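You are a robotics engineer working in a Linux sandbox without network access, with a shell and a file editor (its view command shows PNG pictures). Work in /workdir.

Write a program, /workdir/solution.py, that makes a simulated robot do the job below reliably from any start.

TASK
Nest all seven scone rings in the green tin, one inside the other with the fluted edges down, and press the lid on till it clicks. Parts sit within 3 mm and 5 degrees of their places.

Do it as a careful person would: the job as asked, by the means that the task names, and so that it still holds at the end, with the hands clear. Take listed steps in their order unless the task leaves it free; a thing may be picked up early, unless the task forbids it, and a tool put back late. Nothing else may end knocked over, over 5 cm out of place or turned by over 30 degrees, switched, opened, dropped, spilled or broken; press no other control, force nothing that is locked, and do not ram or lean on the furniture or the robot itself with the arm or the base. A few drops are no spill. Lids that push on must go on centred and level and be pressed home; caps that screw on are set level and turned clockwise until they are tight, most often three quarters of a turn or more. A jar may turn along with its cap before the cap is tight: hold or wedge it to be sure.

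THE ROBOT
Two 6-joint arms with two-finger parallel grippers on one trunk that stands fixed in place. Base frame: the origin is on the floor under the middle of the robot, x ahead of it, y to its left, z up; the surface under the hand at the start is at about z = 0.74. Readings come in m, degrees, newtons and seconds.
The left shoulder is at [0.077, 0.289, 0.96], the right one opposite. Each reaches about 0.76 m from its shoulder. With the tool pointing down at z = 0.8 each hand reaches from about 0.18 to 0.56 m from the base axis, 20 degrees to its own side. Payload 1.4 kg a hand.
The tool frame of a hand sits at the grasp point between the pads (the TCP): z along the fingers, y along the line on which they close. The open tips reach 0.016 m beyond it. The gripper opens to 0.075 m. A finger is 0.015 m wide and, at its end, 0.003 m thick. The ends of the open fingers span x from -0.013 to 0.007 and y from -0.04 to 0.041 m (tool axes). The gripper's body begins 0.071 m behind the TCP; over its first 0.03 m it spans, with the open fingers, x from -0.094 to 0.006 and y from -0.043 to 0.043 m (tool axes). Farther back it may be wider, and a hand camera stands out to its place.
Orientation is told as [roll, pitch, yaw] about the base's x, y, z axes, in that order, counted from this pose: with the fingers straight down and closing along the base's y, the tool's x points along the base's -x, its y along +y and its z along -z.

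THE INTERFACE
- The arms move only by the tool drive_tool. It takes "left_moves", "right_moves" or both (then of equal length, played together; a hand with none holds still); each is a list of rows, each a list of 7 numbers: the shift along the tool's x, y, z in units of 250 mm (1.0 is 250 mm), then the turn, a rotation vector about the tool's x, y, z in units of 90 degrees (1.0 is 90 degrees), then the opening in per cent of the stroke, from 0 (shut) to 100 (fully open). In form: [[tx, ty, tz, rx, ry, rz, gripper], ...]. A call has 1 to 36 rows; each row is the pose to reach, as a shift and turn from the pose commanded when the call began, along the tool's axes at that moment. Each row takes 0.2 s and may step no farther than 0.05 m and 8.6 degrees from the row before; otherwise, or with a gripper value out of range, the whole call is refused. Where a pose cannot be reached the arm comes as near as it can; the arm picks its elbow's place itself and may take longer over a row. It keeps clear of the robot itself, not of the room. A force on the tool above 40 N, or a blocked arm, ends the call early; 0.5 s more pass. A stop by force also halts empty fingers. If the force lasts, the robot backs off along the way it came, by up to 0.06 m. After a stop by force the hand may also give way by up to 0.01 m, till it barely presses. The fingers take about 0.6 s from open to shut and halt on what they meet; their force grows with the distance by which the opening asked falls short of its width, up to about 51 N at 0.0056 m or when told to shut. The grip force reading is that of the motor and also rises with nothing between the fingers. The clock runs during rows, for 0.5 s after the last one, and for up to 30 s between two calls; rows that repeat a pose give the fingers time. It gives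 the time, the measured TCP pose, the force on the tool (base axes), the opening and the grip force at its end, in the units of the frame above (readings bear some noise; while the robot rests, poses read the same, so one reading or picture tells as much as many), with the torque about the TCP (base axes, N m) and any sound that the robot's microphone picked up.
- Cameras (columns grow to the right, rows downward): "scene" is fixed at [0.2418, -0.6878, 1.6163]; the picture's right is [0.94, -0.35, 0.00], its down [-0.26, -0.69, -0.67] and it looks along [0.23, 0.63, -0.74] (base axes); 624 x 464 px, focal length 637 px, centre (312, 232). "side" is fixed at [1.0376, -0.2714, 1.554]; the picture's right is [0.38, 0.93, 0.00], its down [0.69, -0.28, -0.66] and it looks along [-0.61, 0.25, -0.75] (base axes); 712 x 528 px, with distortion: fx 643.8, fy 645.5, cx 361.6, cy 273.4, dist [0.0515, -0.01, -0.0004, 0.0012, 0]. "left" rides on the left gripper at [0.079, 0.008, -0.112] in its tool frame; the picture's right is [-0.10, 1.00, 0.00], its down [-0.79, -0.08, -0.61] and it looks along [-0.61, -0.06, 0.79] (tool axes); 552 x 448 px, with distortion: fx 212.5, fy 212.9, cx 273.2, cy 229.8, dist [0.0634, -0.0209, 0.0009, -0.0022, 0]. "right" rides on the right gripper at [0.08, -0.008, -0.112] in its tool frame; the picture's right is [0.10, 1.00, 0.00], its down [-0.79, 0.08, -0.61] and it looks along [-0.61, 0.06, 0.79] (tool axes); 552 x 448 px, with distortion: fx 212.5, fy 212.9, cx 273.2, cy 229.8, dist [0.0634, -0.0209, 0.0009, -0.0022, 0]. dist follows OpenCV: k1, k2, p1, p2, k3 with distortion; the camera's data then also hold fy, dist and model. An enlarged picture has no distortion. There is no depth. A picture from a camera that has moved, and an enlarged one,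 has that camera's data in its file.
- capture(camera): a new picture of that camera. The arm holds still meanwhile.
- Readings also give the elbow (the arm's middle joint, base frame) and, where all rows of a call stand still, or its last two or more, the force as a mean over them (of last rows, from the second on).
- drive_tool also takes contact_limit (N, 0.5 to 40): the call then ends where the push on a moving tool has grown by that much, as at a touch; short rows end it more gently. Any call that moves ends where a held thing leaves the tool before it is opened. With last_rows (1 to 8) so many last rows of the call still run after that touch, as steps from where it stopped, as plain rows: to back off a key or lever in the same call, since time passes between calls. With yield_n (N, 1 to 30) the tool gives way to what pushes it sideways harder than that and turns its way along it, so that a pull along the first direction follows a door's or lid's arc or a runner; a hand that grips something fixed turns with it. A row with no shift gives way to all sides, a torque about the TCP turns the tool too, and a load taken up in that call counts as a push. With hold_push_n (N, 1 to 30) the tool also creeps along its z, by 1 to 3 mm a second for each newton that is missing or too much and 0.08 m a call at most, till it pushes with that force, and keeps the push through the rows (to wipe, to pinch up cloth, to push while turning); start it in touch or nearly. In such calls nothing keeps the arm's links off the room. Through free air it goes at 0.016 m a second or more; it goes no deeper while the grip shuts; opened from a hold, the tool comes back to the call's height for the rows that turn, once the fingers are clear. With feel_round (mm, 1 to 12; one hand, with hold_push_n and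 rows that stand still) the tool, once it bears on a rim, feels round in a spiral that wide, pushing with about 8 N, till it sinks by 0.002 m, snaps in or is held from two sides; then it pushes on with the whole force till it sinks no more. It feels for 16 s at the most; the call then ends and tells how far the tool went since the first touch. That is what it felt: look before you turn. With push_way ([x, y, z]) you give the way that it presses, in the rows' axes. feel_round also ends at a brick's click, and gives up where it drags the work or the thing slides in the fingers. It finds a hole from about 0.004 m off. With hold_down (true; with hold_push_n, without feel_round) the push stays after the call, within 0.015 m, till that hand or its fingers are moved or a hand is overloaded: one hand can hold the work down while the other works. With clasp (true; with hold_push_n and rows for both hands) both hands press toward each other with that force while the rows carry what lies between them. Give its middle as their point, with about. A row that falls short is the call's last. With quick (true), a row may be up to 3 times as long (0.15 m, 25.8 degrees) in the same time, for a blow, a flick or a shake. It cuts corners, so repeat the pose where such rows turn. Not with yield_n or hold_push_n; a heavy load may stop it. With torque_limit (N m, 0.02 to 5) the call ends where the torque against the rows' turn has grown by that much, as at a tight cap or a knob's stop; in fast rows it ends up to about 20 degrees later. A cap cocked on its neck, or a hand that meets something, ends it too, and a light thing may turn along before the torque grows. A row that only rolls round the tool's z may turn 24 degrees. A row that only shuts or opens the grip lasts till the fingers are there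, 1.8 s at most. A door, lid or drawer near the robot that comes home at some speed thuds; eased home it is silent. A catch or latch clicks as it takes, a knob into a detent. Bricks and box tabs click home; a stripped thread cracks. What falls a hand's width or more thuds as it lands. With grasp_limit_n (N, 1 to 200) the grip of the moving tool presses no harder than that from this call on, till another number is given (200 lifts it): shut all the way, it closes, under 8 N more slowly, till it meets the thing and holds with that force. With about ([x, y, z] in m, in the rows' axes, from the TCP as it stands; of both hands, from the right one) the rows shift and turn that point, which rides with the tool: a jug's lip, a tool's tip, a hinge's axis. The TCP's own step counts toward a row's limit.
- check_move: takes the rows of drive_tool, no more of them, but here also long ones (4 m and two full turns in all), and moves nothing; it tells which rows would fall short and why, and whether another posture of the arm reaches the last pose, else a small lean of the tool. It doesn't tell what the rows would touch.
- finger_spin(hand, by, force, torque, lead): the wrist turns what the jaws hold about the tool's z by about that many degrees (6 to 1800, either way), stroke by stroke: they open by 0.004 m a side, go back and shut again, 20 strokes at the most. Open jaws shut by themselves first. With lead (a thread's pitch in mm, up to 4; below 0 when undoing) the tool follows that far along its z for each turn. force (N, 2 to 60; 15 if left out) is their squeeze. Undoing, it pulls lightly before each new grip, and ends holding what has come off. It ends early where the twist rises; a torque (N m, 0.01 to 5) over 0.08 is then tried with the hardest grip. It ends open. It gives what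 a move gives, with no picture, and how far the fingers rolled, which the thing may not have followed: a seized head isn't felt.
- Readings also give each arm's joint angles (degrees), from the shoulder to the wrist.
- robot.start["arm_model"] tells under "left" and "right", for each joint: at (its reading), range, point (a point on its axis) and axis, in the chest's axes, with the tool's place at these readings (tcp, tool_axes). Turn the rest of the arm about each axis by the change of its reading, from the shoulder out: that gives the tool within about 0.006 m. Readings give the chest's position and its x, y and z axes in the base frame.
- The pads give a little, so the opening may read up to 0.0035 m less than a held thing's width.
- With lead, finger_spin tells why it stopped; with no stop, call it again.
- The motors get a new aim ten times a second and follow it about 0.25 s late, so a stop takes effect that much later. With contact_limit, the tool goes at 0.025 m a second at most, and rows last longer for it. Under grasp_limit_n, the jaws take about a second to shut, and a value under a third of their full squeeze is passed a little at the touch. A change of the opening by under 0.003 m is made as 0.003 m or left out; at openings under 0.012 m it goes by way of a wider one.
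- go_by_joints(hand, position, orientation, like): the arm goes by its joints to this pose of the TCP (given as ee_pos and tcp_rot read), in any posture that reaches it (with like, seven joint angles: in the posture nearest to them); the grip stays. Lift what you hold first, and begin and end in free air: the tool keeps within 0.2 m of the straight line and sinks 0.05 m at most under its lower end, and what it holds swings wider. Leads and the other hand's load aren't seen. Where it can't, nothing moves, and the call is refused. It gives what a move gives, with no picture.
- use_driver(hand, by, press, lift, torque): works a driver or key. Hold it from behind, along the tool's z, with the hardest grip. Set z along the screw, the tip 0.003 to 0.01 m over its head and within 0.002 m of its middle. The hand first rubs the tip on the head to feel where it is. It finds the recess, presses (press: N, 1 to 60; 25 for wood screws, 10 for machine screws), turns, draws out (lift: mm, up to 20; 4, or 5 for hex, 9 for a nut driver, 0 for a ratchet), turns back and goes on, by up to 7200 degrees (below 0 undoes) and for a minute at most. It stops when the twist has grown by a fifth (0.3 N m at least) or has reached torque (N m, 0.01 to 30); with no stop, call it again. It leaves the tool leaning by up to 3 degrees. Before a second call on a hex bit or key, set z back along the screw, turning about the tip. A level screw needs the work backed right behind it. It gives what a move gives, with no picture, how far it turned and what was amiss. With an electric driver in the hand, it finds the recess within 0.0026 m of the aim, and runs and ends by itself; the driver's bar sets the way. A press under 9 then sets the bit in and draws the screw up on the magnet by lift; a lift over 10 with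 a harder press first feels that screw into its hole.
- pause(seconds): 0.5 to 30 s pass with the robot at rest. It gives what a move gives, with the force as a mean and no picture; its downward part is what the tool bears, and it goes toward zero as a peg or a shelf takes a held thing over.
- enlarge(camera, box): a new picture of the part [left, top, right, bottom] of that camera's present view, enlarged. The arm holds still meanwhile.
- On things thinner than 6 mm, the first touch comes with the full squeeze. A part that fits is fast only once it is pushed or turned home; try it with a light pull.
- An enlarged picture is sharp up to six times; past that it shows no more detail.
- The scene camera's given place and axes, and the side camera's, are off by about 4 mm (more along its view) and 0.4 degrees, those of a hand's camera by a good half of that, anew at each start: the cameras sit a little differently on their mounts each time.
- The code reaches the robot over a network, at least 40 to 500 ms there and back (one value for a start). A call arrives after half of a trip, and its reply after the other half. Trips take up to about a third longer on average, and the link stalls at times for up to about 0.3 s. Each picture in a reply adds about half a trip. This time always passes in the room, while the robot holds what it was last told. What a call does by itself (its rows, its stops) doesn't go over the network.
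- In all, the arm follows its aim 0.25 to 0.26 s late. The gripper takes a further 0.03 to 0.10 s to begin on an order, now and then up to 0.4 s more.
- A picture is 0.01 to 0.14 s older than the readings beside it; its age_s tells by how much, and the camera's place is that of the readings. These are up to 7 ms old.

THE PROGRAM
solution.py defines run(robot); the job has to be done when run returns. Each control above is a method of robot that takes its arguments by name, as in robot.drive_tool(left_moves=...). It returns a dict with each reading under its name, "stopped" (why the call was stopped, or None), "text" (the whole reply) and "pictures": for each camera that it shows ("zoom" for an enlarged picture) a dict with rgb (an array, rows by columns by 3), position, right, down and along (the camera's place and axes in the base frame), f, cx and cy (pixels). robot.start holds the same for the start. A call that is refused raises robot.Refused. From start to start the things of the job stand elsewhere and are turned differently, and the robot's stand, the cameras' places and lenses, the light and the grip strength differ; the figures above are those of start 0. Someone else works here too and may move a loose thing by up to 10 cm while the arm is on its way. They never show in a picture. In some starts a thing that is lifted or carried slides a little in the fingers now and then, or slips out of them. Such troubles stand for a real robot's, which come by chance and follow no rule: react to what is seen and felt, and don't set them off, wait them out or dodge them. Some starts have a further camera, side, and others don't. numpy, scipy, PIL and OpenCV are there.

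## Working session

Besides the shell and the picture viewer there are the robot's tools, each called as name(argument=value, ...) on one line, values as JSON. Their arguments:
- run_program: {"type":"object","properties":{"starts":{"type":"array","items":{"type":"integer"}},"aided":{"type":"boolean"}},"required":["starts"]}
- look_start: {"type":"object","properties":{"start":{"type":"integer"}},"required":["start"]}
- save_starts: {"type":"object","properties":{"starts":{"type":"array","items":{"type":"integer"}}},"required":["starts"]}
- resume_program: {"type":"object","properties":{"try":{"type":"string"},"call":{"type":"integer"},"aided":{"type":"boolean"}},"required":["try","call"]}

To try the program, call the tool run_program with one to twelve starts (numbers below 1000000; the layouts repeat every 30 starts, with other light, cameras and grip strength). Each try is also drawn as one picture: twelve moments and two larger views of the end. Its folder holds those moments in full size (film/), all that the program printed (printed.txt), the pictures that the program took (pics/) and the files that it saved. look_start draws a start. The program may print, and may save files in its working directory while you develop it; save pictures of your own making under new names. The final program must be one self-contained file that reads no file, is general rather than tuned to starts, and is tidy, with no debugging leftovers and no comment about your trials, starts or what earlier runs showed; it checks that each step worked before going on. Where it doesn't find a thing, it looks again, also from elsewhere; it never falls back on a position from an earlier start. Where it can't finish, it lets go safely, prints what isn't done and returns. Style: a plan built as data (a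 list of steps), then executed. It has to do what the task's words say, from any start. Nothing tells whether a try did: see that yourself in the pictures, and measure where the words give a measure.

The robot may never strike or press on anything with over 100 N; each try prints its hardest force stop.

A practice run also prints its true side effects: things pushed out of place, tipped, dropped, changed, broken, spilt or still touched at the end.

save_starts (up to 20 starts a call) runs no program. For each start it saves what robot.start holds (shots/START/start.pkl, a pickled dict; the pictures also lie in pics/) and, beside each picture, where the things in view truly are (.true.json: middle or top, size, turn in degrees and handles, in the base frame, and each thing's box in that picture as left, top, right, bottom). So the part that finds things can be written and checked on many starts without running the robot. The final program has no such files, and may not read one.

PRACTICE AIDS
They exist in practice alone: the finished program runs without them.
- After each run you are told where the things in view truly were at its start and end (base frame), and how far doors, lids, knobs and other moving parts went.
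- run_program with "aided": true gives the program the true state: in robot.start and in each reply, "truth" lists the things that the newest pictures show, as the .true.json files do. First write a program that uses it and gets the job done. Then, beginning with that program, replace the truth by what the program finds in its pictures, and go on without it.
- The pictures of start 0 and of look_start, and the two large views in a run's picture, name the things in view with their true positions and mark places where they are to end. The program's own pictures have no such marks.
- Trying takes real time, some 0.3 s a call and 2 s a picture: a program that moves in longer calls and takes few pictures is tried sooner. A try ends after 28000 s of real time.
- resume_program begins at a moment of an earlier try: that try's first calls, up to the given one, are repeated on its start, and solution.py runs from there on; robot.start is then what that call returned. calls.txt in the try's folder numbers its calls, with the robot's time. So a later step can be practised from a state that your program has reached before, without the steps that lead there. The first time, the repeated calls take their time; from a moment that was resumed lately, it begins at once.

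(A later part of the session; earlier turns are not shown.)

View /workdir/tmp/m.png

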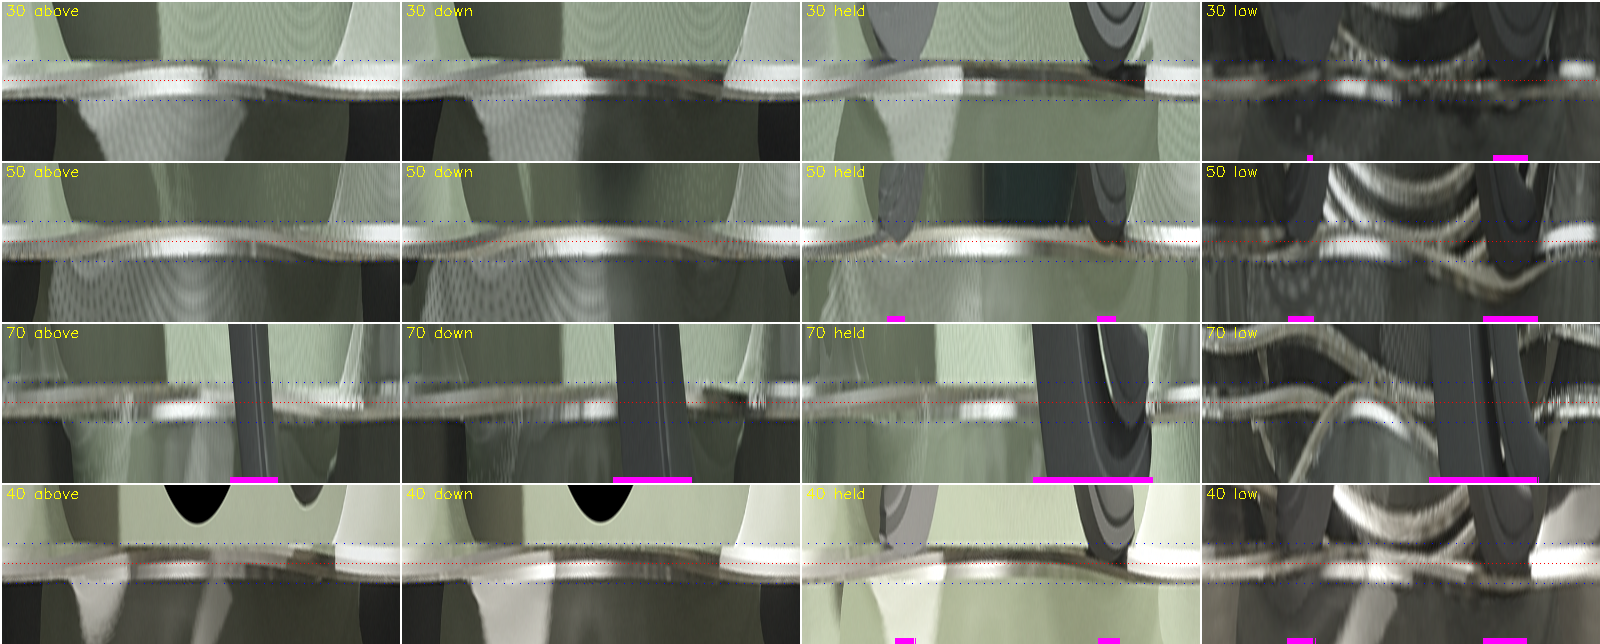

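```bash
cd /workdir && ls -la . src dev tmp runs && cat src/10_geo.py
```

```text
.:
total 68
drwxr-xr-x  9 agent agent  4096 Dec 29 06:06 .
drwxr-xr-x 22 root  root   4096 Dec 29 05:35 ..
drwxr-xr-x  2 agent agent  4096 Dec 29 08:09 dev
drwxr-xr-x  2 agent agent  4096 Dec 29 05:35 pics
drwxr-xr-x 40 agent agent  4096 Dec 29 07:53 runs
drwxr-xr-x 32 agent agent  4096 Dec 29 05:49 shots
-rw-r--r--  1 agent agent 27216 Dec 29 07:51 solution.py
drwxr-xr-x  2 agent agent  4096 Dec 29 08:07 src
drwxr-xr-x  3 agent agent  4096 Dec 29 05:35 start0
drwxr-xr-x  2 agent agent  4096 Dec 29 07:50 tmp

dev:
total 152
drwxr-xr-x 2 agent agent 4096 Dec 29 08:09 .
drwxr-xr-x 9 agent agent 4096 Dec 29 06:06 ..
-rw-r--r-- 1 agent agent 1363 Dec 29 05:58 a1.py
-rw-r--r-- 1 agent agent 1929 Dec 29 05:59 a2.py
-rw-r--r-- 1 agent agent 2401 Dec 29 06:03 a3.py
-rw-r--r-- 1 agent agent 2520 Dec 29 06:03 a4.py
-rw-r--r-- 1 agent agent 1084 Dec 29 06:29 a5.py
-rw-r--r-- 1 agent agent  839 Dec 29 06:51 a6.py
-rw-r--r-- 1 agent agent 2831 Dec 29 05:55 base.py
-rw-r--r-- 1 agent agent 1654 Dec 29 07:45 c1.py
-rw-r--r-- 1 agent agent 1436 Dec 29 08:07 c2.py
-rw-r--r-- 1 agent agent 2019 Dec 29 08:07 c3.py
-rw-r--r-- 1 agent agent 2258 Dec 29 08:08 c4.py
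-rw-r--r-- 1 agent agent 1253 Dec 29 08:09 c5.py
-rw-r--r-- 1 agent agent 1346 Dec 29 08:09 c6.py
-rw-r--r-- 1 agent agent  992 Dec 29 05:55 e1.py
-rw-r--r-- 1 agent agent 1040 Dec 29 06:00 e2.py
-rw-r--r-- 1 agent agent 1890 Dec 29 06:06 e3.py
-rw-r--r-- 1 agent agent 4255 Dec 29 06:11 e4.py
-rw-r--r-- 1 agent agent 3056 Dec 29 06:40 e5.py
-rw-r--r-- 1 agent agent 3562 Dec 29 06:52 e6.py
-rw-r--r-- 1 agent agent 3073 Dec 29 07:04 e7.py
-rw-r--r-- 1 agent agent 5213 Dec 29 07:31 e8.py
-rw-r--r-- 1 agent agent 1928 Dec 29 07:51 e9.py
-rw-r--r-- 1 agent agent 1920 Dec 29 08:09 fine.py
-rw-r--r-- 1 agent agent 1601 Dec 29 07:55 g1.py
-rw-r--r-- 1 agent agent  696 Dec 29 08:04 g2.py
-rw-r--r-- 1 agent agent 1846 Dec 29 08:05 g3.py
-rw-r--r-- 1 agent agent  425 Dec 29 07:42 kept.py
-rw-r--r-- 1 agent agent  619 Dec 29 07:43 lib.py
-rw-r--r-- 1 agent agent 7128 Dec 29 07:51 old_arm.py
-rw-r--r-- 1 agent agent  456 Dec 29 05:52 truth.py
-rw-r--r-- 1 agent agent 3365 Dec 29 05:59 vis0.py
-rw-r--r-- 1 agent agent 4587 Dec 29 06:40 x_common.py

runs:
total 160
drwxr-xr-x 40 agent agent 4096 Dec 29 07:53 .
drwxr-xr-x  9 agent agent 4096 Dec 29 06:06 ..
drwxr-xr-x  4 agent agent 4096 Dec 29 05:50 003_start12
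drwxr-xr-x  4 agent agent 4096 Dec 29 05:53 004_start15
drwxr-xr-x  4 agent agent 4096 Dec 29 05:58 005_start11
drwxr-xr-x  4 agent agent 4096 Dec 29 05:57 005_start15
drwxr-xr-x  4 agent agent 4096 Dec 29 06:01 006_start15
drwxr-xr-x  4 agent agent 4096 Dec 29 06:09 007_start15
drwxr-xr-x  4 agent agent 4096 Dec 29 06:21 008_start28
drwxr-xr-x  4 agent agent 4096 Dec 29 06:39 009_start28
drwxr-xr-x  4 agent agent 4096 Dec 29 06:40 010_start1
drwxr-xr-x  4 agent agent 4096 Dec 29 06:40 010_start15
drwxr-xr-x  4 agent agent 4096 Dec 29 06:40 010_start2
drwxr-xr-x  4 agent agent 4096 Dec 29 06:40 010_start28
drwxr-xr-x  4 agent agent 4096 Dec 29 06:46 011_start1
drwxr-xr-x  4 agent agent 4096 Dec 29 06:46 011_start15
drwxr-xr-x  4 agent agent 4096 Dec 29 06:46 011_start2
drwxr-xr-x  4 agent agent 4096 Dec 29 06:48 011_start28
drwxr-xr-x  4 agent agent 4096 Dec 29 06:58 012_start1
drwxr-xr-x  4 agent agent 4096 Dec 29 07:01 012_start28
drwxr-xr-x  4 agent agent 4096 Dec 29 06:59 012_start5
drwxr-xr-x  4 agent agent 4096 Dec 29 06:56 012_start7
drwxr-xr-x  4 agent agent 4096 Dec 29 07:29 013_start28
drwxr-xr-x  4 agent agent 4096 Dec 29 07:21 013_start5
drwxr-xr-x  4 agent agent 4096 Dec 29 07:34 014_start2
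drwxr-xr-x  4 agent agent 4096 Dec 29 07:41 014_start28
drwxr-xr-x  4 agent agent 4096 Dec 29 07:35 014_start5
drwxr-xr-x  4 agent agent 4096 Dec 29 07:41 014_start9
drwxr-xr-x  4 agent agent 4096 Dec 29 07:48 015_start30
drwxr-xr-x  4 agent agent 4096 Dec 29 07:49 015_start34
drwxr-xr-x  4 agent agent 4096 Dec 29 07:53 016_start30
drwxr-xr-x  4 agent agent 4096 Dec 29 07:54 016_start31
drwxr-xr-x  4 agent agent 4096 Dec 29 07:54 016_start33
drwxr-xr-x  4 agent agent 4096 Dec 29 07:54 016_start34
drwxr-xr-x  4 agent agent 4096 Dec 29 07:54 016_start36
drwxr-xr-x  4 agent agent 4096 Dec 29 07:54 016_start38
drwxr-xr-x  4 agent agent 4096 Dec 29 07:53 016_start40
drwxr-xr-x  4 agent agent 4096 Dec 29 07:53 016_start42
drwxr-xr-x  4 agent agent 4096 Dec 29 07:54 016_start45
drwxr-xr-x  4 agent agent 4096 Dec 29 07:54 016_start49

src:
total 40
drwxr-xr-x 2 agent agent 4096 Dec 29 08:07 .
drwxr-xr-x 9 agent agent 4096 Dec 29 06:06 ..
-rw-r--r-- 1 agent agent 2889 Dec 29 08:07 10_geo.py
-rw-r--r-- 1 agent agent 9942 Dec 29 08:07 20_vision.py
-rw-r--r-- 1 agent agent 5006 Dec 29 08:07 25_parts.py
-rw-r--r-- 1 agent agent 8037 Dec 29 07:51 30_arm.py

tmp:
total 26576
drwxr-xr-x 2 agent agent    4096 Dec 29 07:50 .
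drwxr-xr-x 9 agent agent    4096 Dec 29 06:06 ..
-rw-r--r-- 1 agent agent 2953907 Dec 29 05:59 005_start11.png
-rw-r--r-- 1 agent agent 3441546 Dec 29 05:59 005_start15.png
-rw-r--r-- 1 agent agent 1410040 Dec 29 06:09 a.png
-rw-r--r-- 1 agent agent 1939935 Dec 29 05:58 b.png
-rw-r--r-- 1 agent agent     607 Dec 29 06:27 log.py
-rw-r--r-- 1 agent agent 1564479 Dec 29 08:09 m.png
-rw-r--r-- 1 agent agent 2648185 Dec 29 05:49 m_scene_0.png
-rw-r--r-- 1 agent agent 2678871 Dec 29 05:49 m_scene_10.png
-rw-r--r-- 1 agent agent 2675570 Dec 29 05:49 m_scene_20.png
-rw-r--r-- 1 agent agent 2587673 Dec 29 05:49 m_side_0.png
-rw-r--r-- 1 agent agent 2584510 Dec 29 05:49 m_side_10.png
-rw-r--r-- 1 agent agent 2591526 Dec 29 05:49 m_side_20.png
-rw-r--r-- 1 agent agent     486 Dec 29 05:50 mont.py
-rw-r--r-- 1 agent agent     953 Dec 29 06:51 moves.py
-rw-r--r-- 1 agent agent     567 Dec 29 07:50 notes.py
-rw-r--r-- 1 agent agent   80606 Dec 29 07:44 rec.pkl
-rw-r--r-- 1 agent agent     324 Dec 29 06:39 t.py
-rw-r--r-- 1 agent agent     919 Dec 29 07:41 trace.py
"""Nests seven scone rings in their tin, the largest first, and presses the lid on.

Lengths are in metres and angles in radians unless a name says otherwise. A pose is a 4 x 4 matrix in the base frame.
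"""
import itertools
from dataclasses import dataclass

import cv2
import numpy as np
from scipy import ndimage

MM = 0.001
DEG = np.pi / 180
UP = np.array([0.0, 0.0, 1.0])
TABLE = 0.74

# The fingers, in tool axes: where they end, their edge that faces the camera, and how they grow from the tip up.
TIP_Z = 16 * MM
FINGER_FRONT = 6.5 * MM
FINGER_HEIGHTS = np.array([0.0, 26.7, 72.0]) * MM
FINGER_THICKNESS = np.array([2.95, 7.65, 27.0]) * MM
FINGER_BACK = np.array([-6.6, -28.1, -72.0]) * MM
STROKE = 75 * MM


# ------------------------------------------------------------------------------------------------------- geometry

def turn(vector):
    return cv2.Rodrigues(np.array(vector, float))[0]


def turn_vector(rotation):
    return cv2.Rodrigues(np.ascontiguousarray(rotation))[0].ravel()


def frame(position, rotation=np.eye(3)):
    pose = np.eye(4)
    pose[:3, :3], pose[:3, 3] = rotation, position
    return pose


def moved(pose, shift, vector=(0, 0, 0)):
    """The pose shifted, and turned about its own origin, both along the base axes."""
    return frame(pose[:3, 3] + shift, turn(vector) @ pose[:3, :3])


def difference(goal, pose):
    """The shift and the turn that take the pose to the goal."""
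    return np.r_[goal[:3, 3] - pose[:3, 3], turn_vector(goal[:3, :3] @ pose[:3, :3].T)]


def apply(pose, points):
    return points @ pose[:3, :3].T + pose[:3, 3]


def inverse(pose):
    return frame(-pose[:3, :3].T @ pose[:3, 3], pose[:3, :3].T)


def tool_axes(yaw, pitch=0.0, roll=0.0):
    return turn([0, 0, yaw]) @ turn([0, pitch, 0]) @ turn([roll, 0, 0]) @ np.diag([-1.0, 1.0, -1.0])


def bearing(vector):
    return np.arctan2(vector[1], vector[0])


def toward(angle):
    return np.array([np.cos(angle), np.sin(angle)])


def length(vector):
    return np.linalg.norm(vector, axis=-1)


def arc(radius, z, start, end, count=96):
    """Points on a level arc, as dense as `count` points round a whole circle."""
    angles = np.linspace(start, end, max(round((end - start) * count / (2 * np.pi)), 4), endpoint=False)
    return np.c_[radius * toward(angles).T, np.full(len(angles), z)]


def circle(radius, z=0.0, count=96):
    return arc(radius, z, 0, 2 * np.pi, count)


def finger_section(height):
    """A finger's thickness and the x of its far edge at this height over its tip."""
    return np.interp(height, FINGER_HEIGHTS, FINGER_THICKNESS), np.interp(height, FINGER_HEIGHTS, FINGER_BACK)


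def finger_corners(gap, side, heights):
    return np.array([[x, side * (gap / 2 + y), TIP_Z - height] for height in heights
                     for thickness, back in [finger_section(height)] for x in (FINGER_FRONT, back) for y in (0, thickness)])
```

```bash
cd /workdir && cat src/20_vision.py src/25_parts.py src/30_arm.py
```

```text
# --------------------------------------------------------------------------------------------------------- vision

RIM = 1 * MM
PROFILE_STEP = 0.25 * MM


def soft(value, half):
    return value / (np.abs(value) + half)


def edge_response(kind, slope):
    """How much an outline of this kind shows. slope(d) gives brightness and greenness steps d further out."""
    if kind == "ring":
        inner, outer = (soft(side * (slope(-side * RIM) + slope(-side * RIM / 2))[..., 0], 0.3) for side in (1, -1))
        return (np.maximum(inner, -0.3 * inner) + np.maximum(outer, -0.3 * outer)) / 2
    here = slope(0)
    bright, green = soft(here[..., 0], 0.25), soft(here[..., 1], 0.1)
    if kind == "tin":
        return 0.7 * np.maximum(green, 0) + 0.3 * np.abs(bright)
    if kind == "lid":
        return 0.5 * np.maximum(-green, 0) + 0.5 * np.maximum(bright, -0.4 * bright)
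    return 0.6 * np.maximum(bright, -0.4 * bright) + 0.4 * np.maximum(green, 0)


def camera_pose(picture):
    u, _, vt = np.linalg.svd(np.c_[picture["right"], picture["down"], picture["along"]])
    return frame(picture["position"], u @ vt)


class View:
    """A picture with its camera's pose; a hand's picture also has the tool's pose at that moment."""

    def __init__(self, picture, pose=None, tool=None):
        self.picture, self.tool = picture, tool
        self.pose = camera_pose(picture) if pose is None else pose
        logs = np.log(picture["rgb"].astype(np.float32) + 20)
        self.layers = np.dstack([logs.mean(2), logs[..., 1] - logs[..., 0], logs[..., 1] - logs[..., 2]])
        self.clear = np.zeros(logs.shape[:2], np.uint8)
        self.clear[3:-3, 3:-3] = 1

    def depth(self, points):
        return np.maximum((points - self.pose[:3, 3]) @ self.pose[:3, 2], 2 * MM)

    def project(self, points):
        picture = self.picture
        x, y = np.moveaxis((points - self.pose[:3, 3]) @ self.pose[:3, :2], -1, 0) / self.depth(points)
        if "dist" in picture:
            k1, k2, p1, p2, _ = picture["dist"]
            r = np.minimum(x * x + y * y, 3.0)
            k = 1 + k1 * r + k2 * r * r
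            x, y = x * k + 2 * p1 * x * y + p2 * (r + 2 * x * x), y * k + p1 * (r + 2 * y * y) + 2 * p2 * x * y
        return np.stack([picture["cx"] + picture["f"] * x, picture["cy"] + picture.get("fy", picture["f"]) * y], -1) - 0.5

    def sample(self, pixels):
        return cv2.remap(self.layers, pixels.astype(np.float32), None, cv2.INTER_LINEAR, borderMode=cv2.BORDER_REPLICATE)

    def shows(self, pixels):
        return cv2.remap(self.clear, np.atleast_2d(pixels)[None].astype(np.float32) if pixels.ndim == 2
                         else pixels.astype(np.float32), None, cv2.INTER_NEAREST).reshape(pixels.shape[:-1]) > 0

    def cover(self, corners, margin=1.2 * MM):
        """Marks what the convex body with these corners hides."""
        hull = cv2.convexHull(np.clip(self.project(corners), -3e4, 3e4).round().astype(np.int32))
        width = 1 + 2 * round(margin * self.picture["f"] / self.depth(corners).max())
        cv2.fillConvexPoly(self.clear, hull, 0)
        cv2.polylines(self.clear, [hull], True, 0, width)

    def cover_gripper(self, gap):
        for side, heights in itertools.product((1, -1), (FINGER_HEIGHTS[:2], FINGER_HEIGHTS[1:])):
            self.cover(apply(self.tool, finger_corners(gap, side, heights)))
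        reach = 36 * MM + gap / 2
        self.cover(apply(self.tool, np.array(list(itertools.product((-0.094, 0.008), (-reach, reach), (-0.056, -0.15))))))

    def across(self, kind, points, reach):
        """The response along the normals of an outline, whose points run anticlockwise as the camera sees them."""
        pixels = self.project(points)
        along = np.gradient(pixels, axis=0)
        along /= length(along)[:, None] + 1e-9
        outward = np.c_[-along[:, 1], along[:, 0]]
        scale = self.picture["f"] / self.depth(points)
        steps = round((reach + 3 * MM) / PROFILE_STEP)
        offsets = np.arange(-steps, steps + 1) * PROFILE_STEP
        rays = pixels[:, None] + outward[:, None] * np.outer(scale, offsets)[..., None]
        profiles = sum(self.sample(rays + k * along[:, None]) for k in (-1.5, 0, 1.5)) / 3
        blur = max(1.2, 0.6 / np.median(scale) / PROFILE_STEP)
        slopes = ndimage.gaussian_filter1d(profiles, blur, axis=1, order=1, mode="nearest") * blur * 2.5
        response = edge_response(kind, lambda d: np.roll(slopes, -round(d / PROFILE_STEP), axis=1))
        return pixels, outward / scale[:, None], offsets, response

    def responses(self, kind, points):
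        """The responses right on an outline, at those of its points that are in view."""
        pixels, _, offsets, response = self.across(kind, points, 0)
        return response[:, np.abs(offsets) < 0.4 * MM].max(1)[self.shows(pixels)]

    def fit(self, kinds, outlines, guess, covariance, windows=(2.5, 1.5, 1, 1)):
        """Bends outlines(x) onto the picture's edges, from a Gaussian prior on x; returns the posterior."""
        x, prior = np.array(guess, float), np.linalg.inv(covariance)
        for window in np.array(windows) * MM:
            varied = [outlines(x + 1e-5 * unit) for unit in np.eye(len(x))]
            rows, misses, weights = [], [], []
            for index, (kind, points) in enumerate(zip(kinds, outlines(x))):
                pixels, normals, offsets, response = self.across(kind, points, window)
                best = (response * np.exp(-0.5 * (offsets / window) ** 2) * (np.abs(offsets) < 1.3 * window)).argmax(1)
                before, peak, after = (response[np.arange(len(best)), np.clip(best + k, 0, len(offsets) - 1)] for k in (-1, 0, 1))
                fraction = np.clip(0.5 * (before - after) / np.minimum(before - 2 * peak + after, -1e-6), -1, 1)
                others = self.project(np.array([other[index] for other in varied]))
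                rows.append(np.sum((others - pixels) * normals, -1).T / 1e-5)
                misses.append(offsets[best] + fraction * PROFILE_STEP)
                weights.append(self.shows(pixels) * np.clip((peak - 0.08) / 0.4, 0, 1))
            rows, misses, weights = np.vstack(rows), np.concatenate(misses), np.concatenate(weights)
            step = np.zeros(len(x))
            for scale in (1.0, 0.6, 0.4, 0.3, 0.3):
                trust = weights / (1 + ((misses - rows @ step) / (scale * window)) ** 2) ** 2 / (0.5 * MM) ** 2
                information = rows.T @ (rows * trust[:, None]) + prior
                step = np.linalg.solve(information, rows.T @ (trust * misses) - prior @ (x - guess))
            x += step
        return x, np.linalg.inv(information)

    def flatten(self, plane, half, cell):
        """The picture as seen square on to a plane, around that plane's origin, and where it is in view."""
        axis = np.arange(-round(half / cell), round(half / cell) + 1) * cell
        points = apply(plane, np.dstack([*np.meshgrid(axis, axis), np.zeros((len(axis),) * 2)]))
        pixels = self.project(points)
        return self.sample(pixels), self.shows(pixels) & (self.depth(points) > 0.05), axis

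    def circles(self, kind, radii, plane, half, cell=0.5 * MM, count=3):
        """For each radius the likeliest circles of this kind in a plane: lists of (score, centre)."""
        pad = int((max(radii) + 2 * RIM) / cell) + 2
        layers, seen, axis = self.flatten(plane, half + pad * cell, cell)
        blur = max(0.8, 0.6 * self.depth(plane[:3, 3]) / self.picture["f"] / cell)
        dx, dy = (ndimage.gaussian_filter(layers[..., :2], (blur, blur, 0), order=order) * blur * 2.5
                  for order in ((0, 1, 0), (1, 0, 0)))

        def shifted(image, offset):
            matrix = np.float32([[1, 0, offset[0] / cell], [0, 1, offset[1] / cell]])
            return cv2.warpAffine(image, matrix, image.shape[1::-1], flags=cv2.INTER_LINEAR | cv2.WARP_INVERSE_MAP)

        size = len(axis) - 2 * pad
        sums, counts = np.zeros((2, len(radii), size, size), np.float32)
        for angle in np.arange(48) * np.pi / 24:
            c, s = toward(angle).astype(np.float32)
            slope = dx * c + dy * s
            response = edge_response(kind, lambda d: shifted(slope, d * toward(angle)) if d else slope)
            response = (response - 0.6 * np.abs(soft(dy[..., 0] * c - dx[..., 0] * s, 0.25))) * seen
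            for index, radius in enumerate(radii):
                i, j = np.round(pad + radius * toward(angle) / cell).astype(int)
                sums[index] += response[j:j + size, i:i + size]
                counts[index] += seen[j:j + size, i:i + size]
        found = []
        for scores in sums / np.sqrt(48 * np.maximum(counts, 24)):
            rows, columns = np.nonzero(scores == cv2.dilate(scores, np.ones((9, 9), np.uint8)))
            best = np.argsort(-scores[rows, columns])[:count]
            found.append([(float(scores[r, c]), apply(plane, np.array([axis[c + pad], axis[r + pad], 0])))
                          for r, c in zip(rows[best], columns[best])])
        return found


def finger_outlines(gap):
    """The edges of the open fingers that stand out against the table, in tool axes."""
    outlines = []
    for side in (1, -1):
        def point(height, back, outer):
            thickness, far = finger_section(height)
            return np.array([far if back else FINGER_FRONT, side * (gap / 2 + (thickness if outer else 0.025 * height)), TIP_Z - height])
        tip = np.linspace(point(0, False, True), point(0, False, False), 9)[3:7]
        edges = [np.linspace(point(56 * MM, False, True), point(30 * MM, False, True), 12),
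                 np.linspace(point(24 * MM, False, True), point(2 * MM, False, True), 14), tip,
                 np.linspace(point(0, False, False), point(0, True, False), 8)[1:-1],
                 np.linspace(point(3 * MM, True, False), point(26 * MM, True, False), 12)]
        outlines += [edge[::side] for edge in edges]
    return outlines


# ---------------------------------------------------------------------------------------------------------- parts

TIN_FLOOR = 4 * MM
LABEL_TOP, LABEL_BOTTOM = 27.3 * MM, 3 * MM
KNOB_RADIUS = 11.5 * MM
LID_SHUT = 31.5 * MM
ENOUGH_SUPPORT = {"ring": 0.42, "tin": 0.25, "lid": 0.22}


@dataclass(eq=False)
class Part:
    """A round thing. Its frame sits in the middle of its foot; rim is the radius and the height of its top edge."""
    name: str
    kind: str
    radius: float
    height: float
    rim: tuple
    place: np.ndarray = None

    @property
    def foot(self):
        return frame(np.r_[self.place, TABLE])

    @property
    def bounds(self):
        return np.vstack([circle(self.radius + 0.012, z, 12) for z in (0, self.height)])

    def edges(self, eye):
        """The kinds and the points of the outlines that an eye sees, all in the part's frame."""
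        near = bearing(eye)
        if self.kind == "ring":
            return [("ring", circle(*self.rim))]
        side = np.arccos(min(self.radius / length(eye[:2]), 0.9))
        if self.kind == "lid":
            return [("lid", arc(*self.rim, near + side, near - side + 2 * np.pi)),
                    ("lid", arc(self.rim[0], 0, near - side, near + side))]
        return [("tin", circle(*self.rim))] + [(kind, arc(self.radius, z, near - 0.85 * side, near + 0.85 * side))
                                               for kind, z in (("lid", LABEL_TOP), ("tin", LABEL_BOTTOM))]

    def hide(self, view, pose):
        """Marks what the part hides in a view."""
        top, bottom = (apply(pose, circle(self.radius, z, 24)) for z in (self.rim[1], 0))
        if self.kind == "lid":
            view.cover(np.vstack([top, bottom]), 2 * MM)
        else:
            for index in range(24):
                view.cover(np.vstack([top[[index - 1, index]], bottom[[index - 1, index]]]), 2 * MM)


def scone_ring(diameter):
    radius, height = diameter * MM / 2, 32 * MM
    return Part(f"the {diameter} mm ring", "ring", radius, height, (radius - RIM, height - RIM))


@dataclass
class Sighting:
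    """Where a part's foot is, how well the picture bears that out, and where the rings inside it stand."""
    pose: np.ndarray
    support: float
    inside: dict

    @property
    def point(self):
        return self.pose[:3, 3]


def refine(view, part, guess, spread=4 * MM, tilt=0.8 * DEG, inside=None, windows=(2.5, 1.5, 1, 0.7)):
    """Fits a part's outlines to a view. `inside` gives rings in it with their offsets and how sure those are."""
    inside = inside or {}
    eye = apply(inverse(guess), view.pose[:3, 3])
    edges = part.edges(eye)
    own = len(edges)
    for ring, (offset, _) in inside.items():
        rim = arc(*ring.rim, bearing(eye), bearing(eye) + 2 * np.pi) + apply(inverse(guess), guess[:3, 3] + np.r_[offset, TIN_FLOOR])
        crossing = rim + (eye - rim) * (part.height - rim[0, 2]) / (eye[2] - rim[0, 2])
        edges.append(("ring", rim[length(crossing[:, :2]) < part.rim[0] - RIM]))
    pivot = frame(UP * part.rim[1])

    def pose(x):
        return moved(guess @ pivot, x[:3], [x[3], x[4], 0]) @ inverse(pivot)

    def outlines(x):
        body = pose(x)
        shifts = np.vstack([np.zeros((own, 2)), x[5:].reshape(-1, 2)])
        return [apply(body, points) + np.r_[shift, 0] for (_, points), shift in zip(edges, shifts)]

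    kinds = [kind for kind, _ in edges]
    spreads = np.r_[np.broadcast_to(spread, 3), tilt, tilt, np.repeat([doubt for _, doubt in inside.values()], 2)]
    x, _ = view.fit(kinds, outlines, np.zeros(len(spreads)), np.diag(spreads ** 2), windows)
    responses = [view.responses(kind, points) for kind, points in zip(kinds, outlines(x))]
    return Sighting(pose(x), mean_support(np.concatenate(responses[:own]), 30),
                    {ring: (offset + shift, mean_support(seen, 12)) for (ring, (offset, _)), shift, seen
                     in zip(inside.items(), x[5:].reshape(-1, 2), responses[own:])})


def mean_support(responses, least):
    return float(responses.sum() / max(len(responses), least))


def sight(view, part, guess, reach, rise=8 * MM, tilt=0.8 * DEG):
    """The best fit of a part within `reach` sideways and `rise` up or down from a guess."""
    eye = view.pose[:3, 3]
    plane = guess @ frame(UP * part.rim[1])
    share = rise / abs((eye - plane[:3, 3]) @ plane[:3, 2])
    scales = 1 + np.linspace(-share, share, 1 + 2 * round(share * part.rim[0] / (0.8 * MM))) * (share * part.rim[0] > 0.4 * MM)
    found = view.circles(part.kind, part.rim[0] * scales, plane, reach, 0.5 * MM if reach < 0.04 else MM, 2)
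    likeliest = sorted([(score, eye + (centre - eye) / scale) for scale, circles in zip(scales, found) for score, centre in circles],
                       key=lambda candidate: -candidate[0])[:3]
    guesses = [guess] + [moved(guess, centre - plane[:3, 3]) for _, centre in likeliest]
    return max((refine(view, part, start, [4 * MM, 4 * MM, rise / 2], tilt) for start in guesses), key=lambda fit: fit.support)


# ----------------------------------------------------------------------------------------------------------- arms

JOINT_MARGINS = np.array([5, 5, 30, 6, 5, 5]) * DEG
STRAIGHT_ELBOW = 14 * DEG
NEAREST = 0.2


class Trouble(Exception):
    """A step did not go as planned."""


class Arm:
    """One arm. Its poses are true ones: the readings corrected by the joints' offsets, as far as they are known."""

    def __init__(self, robot, name):
        self.robot, self.name = robot, name
        start = robot.start
        model = {key: np.array(value) for key, value in start["arm_model"][name].items()}
        chest = frame(start["chest position"], np.array(start["chest axes"]).T)
        self.real = length(model["axis"]) > 0.5
        self.points = apply(chest, model["point"][self.real])
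        self.axes = model["axis"][self.real] @ chest[:3, :3].T
        self.limits = model["range"][self.real] * DEG
        self.model_joints = model["at"][self.real] * DEG
        self.model_pose = chest @ frame(model["tcp"], model["tool_axes"].T)
        self.base = self.points[0, :2]
        self.side = np.sign(self.base[1])
        self.offsets = np.zeros(6)
        self.take(start)
        self.aim, self.opening = self.reading, STROKE
        self.given_mount = inverse(self.reading) @ camera_pose(start["pictures"][name])
        self.mount = self.given_mount

    def chain(self, joints):
        """The tool's pose at these joint angles, and its Jacobian."""
        motion, axes, points = np.eye(4), [], []
        for axis, point, angle in zip(self.axes, self.points, joints - self.model_joints):
            axes.append(motion[:3, :3] @ axis)
            points.append(apply(motion, point))
            rotation = turn(axis * angle)
            motion = motion @ frame(point - rotation @ point, rotation)
        pose = motion @ self.model_pose
        return pose, np.c_[np.cross(axes, pose[:3, 3] - np.array(points)), axes].T

    def solve(self, pose):
        """The joint angles with the elbow up that give this true pose, or None."""
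        joints = np.array([0, 40, 80, 55, 90, 0]) * DEG
        joints[0] = bearing(pose[:2, 3] - self.base) * np.sign(self.axes[0, 2])
        for _ in range(20):
            reached, jacobian = self.chain(joints + self.offsets)
            miss = difference(pose, reached)
            if length(miss) < 0.5 * MM:
                return joints
            step = np.linalg.solve(jacobian.T @ jacobian + 1e-5 * np.eye(6), jacobian.T @ miss)
            joints = np.clip(joints + step / max(1, 2 * np.abs(step).max()), *self.limits.T)
            joints[2] = max(joints[2], STRAIGHT_ELBOW + 4 * DEG)
        return None

    def reaches(self, pose):
        joints = self.solve(pose)
        return joints is not None and np.all(np.abs(joints[:, None] - self.limits).min(1) > JOINT_MARGINS)

    def stance(self, point, lean=0.0, twist=0.0):
        """The pose at this point with the fingers leaning away from the arm's base."""
        return frame(point, tool_axes(bearing(point[:2] - self.base) + twist, -lean))

    def polar(self, distance, angle, z, lean=0.0, twist=0.0):
        return self.stance(np.r_[self.base + distance * toward(angle), z], lean, twist)

    def error(self, joints, offsets=None):
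        """The motion that takes a read pose to the true one."""
        return self.chain(joints + (self.offsets if offsets is None else offsets))[0] @ inverse(self.chain(joints)[0])

    @property
    def pose(self):
        return self.error(self.joints) @ self.reading

    def take(self, reply):
        roll, pitch, yaw = np.array(reply[self.name + "_tcp_rot"]) * DEG
        self.reading = frame(reply[self.name + "_ee_pos"], tool_axes(yaw, pitch, roll))
        self.joints = np.array(reply[self.name + "_joint angles"])[self.real] * DEG
        self.gap = reply[self.name + "_finger_gap"]
        self.force = np.array(reply[self.name + "_ft_force"])
        self.reply = reply

    def drive(self, aims, opening=None, **options):
        """Plays aims for the readings, one a row; returns why the arm ended early, or None."""
        self.opening = self.opening if opening is None else float(np.clip(opening, 0, STROKE))
        for first in range(0, len(aims), 36):
            part = aims[first:first + 36]
            steps = [inverse(self.aim) @ aim for aim in part]
            rows = [[*step[:3, 3] / 0.25, *turn_vector(step[:3, :3]) / (90 * DEG), 100 * self.opening / STROKE] for step in steps]
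            self.take(self.robot.drive_tool(**{self.name + "_moves": np.array(rows).tolist()}, **options))
            self.aim = part[-1]
            ended = self.reply["stopped"] or ("out of reach" if "out of reach" in self.reply["text"] else None)
            if ended:
                self.aim = self.reading
                return ended
        return None

    def route(self, poses, pace):
        """Aims along straight lines through these true poses; the tool turns with its bearing from the base."""
        def radial(point):
            return turn(UP * bearing(point[:2] - self.base))

        aims = [self.aim]
        for pose in poses:
            joints = self.solve(pose)
            start, end = aims[-1], inverse(self.error(self.joints if joints is None else joints)) @ pose
            first, last = (radial(aim[:3, 3]).T @ aim[:3, :3] for aim in (start, end))
            points = np.linspace(start[:3, 3], end[:3, 3], 200)
            distances = length(points[:, :2] - self.base)
            widening = np.maximum(min(NEAREST, distances[0], distances[-1]) / distances, 1)
            points[:, :2] = self.base + (points[:, :2] - self.base) * widening[:, None]
            path = [frame(point, radial(point) @ turn(turn_vector(last @ first.T) * share) @ first)
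                    for point, share in zip(points, np.linspace(0, 1, len(points)))]
            steps = np.array([difference(*pair) for pair in zip(path[1:], path)])
            effort = np.r_[0, np.cumsum(np.maximum(length(steps[:, :3]) / pace, length(steps[:, 3:]) / (7 * DEG)))]
            marks = np.linspace(0, effort[-1], int(effort[-1]) + 2)[1:-1]
            aims += [path[index] for index in np.searchsorted(effort, marks)] + [end]
        return aims[1:]

    def go(self, *poses, opening=None, pace=0.04, **options):
        aims = self.route(poses, pace)
        ended = self.drive(aims + aims[-1:], opening, **options)
        if ended:
            raise Trouble(f"the {self.name} arm did not get where it was sent: {ended}")

    def nudge(self, shift, vector=np.zeros(3), **options):
        """A small move; returns why it ended early, or None."""
        count = 2 + int(max(length(shift) / 0.012, length(vector) / (4 * DEG)))
        return self.drive([moved(self.aim, shift * share, vector * share) for share in np.arange(1, count + 1) / count], **options)

    def grip(self, opening, **options):
        return self.drive([self.aim] * 2, opening, **options)

    def look(self, points=None):
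        """A picture from the hand, enlarged around the given points if there are any."""
        if points is None:
            picture = self.robot.capture(camera=self.name)["pictures"][self.name]
        else:
            whole = View(self.robot.start["pictures"][self.name], self.pose @ self.mount)
            picture = enlarged(self.robot, self.name, whole, points)
        tool = self.error(self.joints) @ camera_pose(picture) @ inverse(self.given_mount)
        return View(picture, tool @ self.mount, tool)


def enlarged(robot, camera, whole, points):
    """An enlarged picture that holds these points, which the view `whole` of that camera locates."""
    size = np.array(whole.clear.shape[::-1])
    pixels = np.clip(whole.project(points), 0, size)
    half = size * np.clip(np.max(np.ptp(pixels, axis=0) / size), 1 / 5, 1) / 2
    middle = np.clip((pixels.min(0) + pixels.max(0)) / 2, half, size - half)
    box = np.r_[middle - half, middle + half].round().astype(int).tolist()
    return robot.enlarge(camera=camera, box=box)["pictures"]["zoom"]
```

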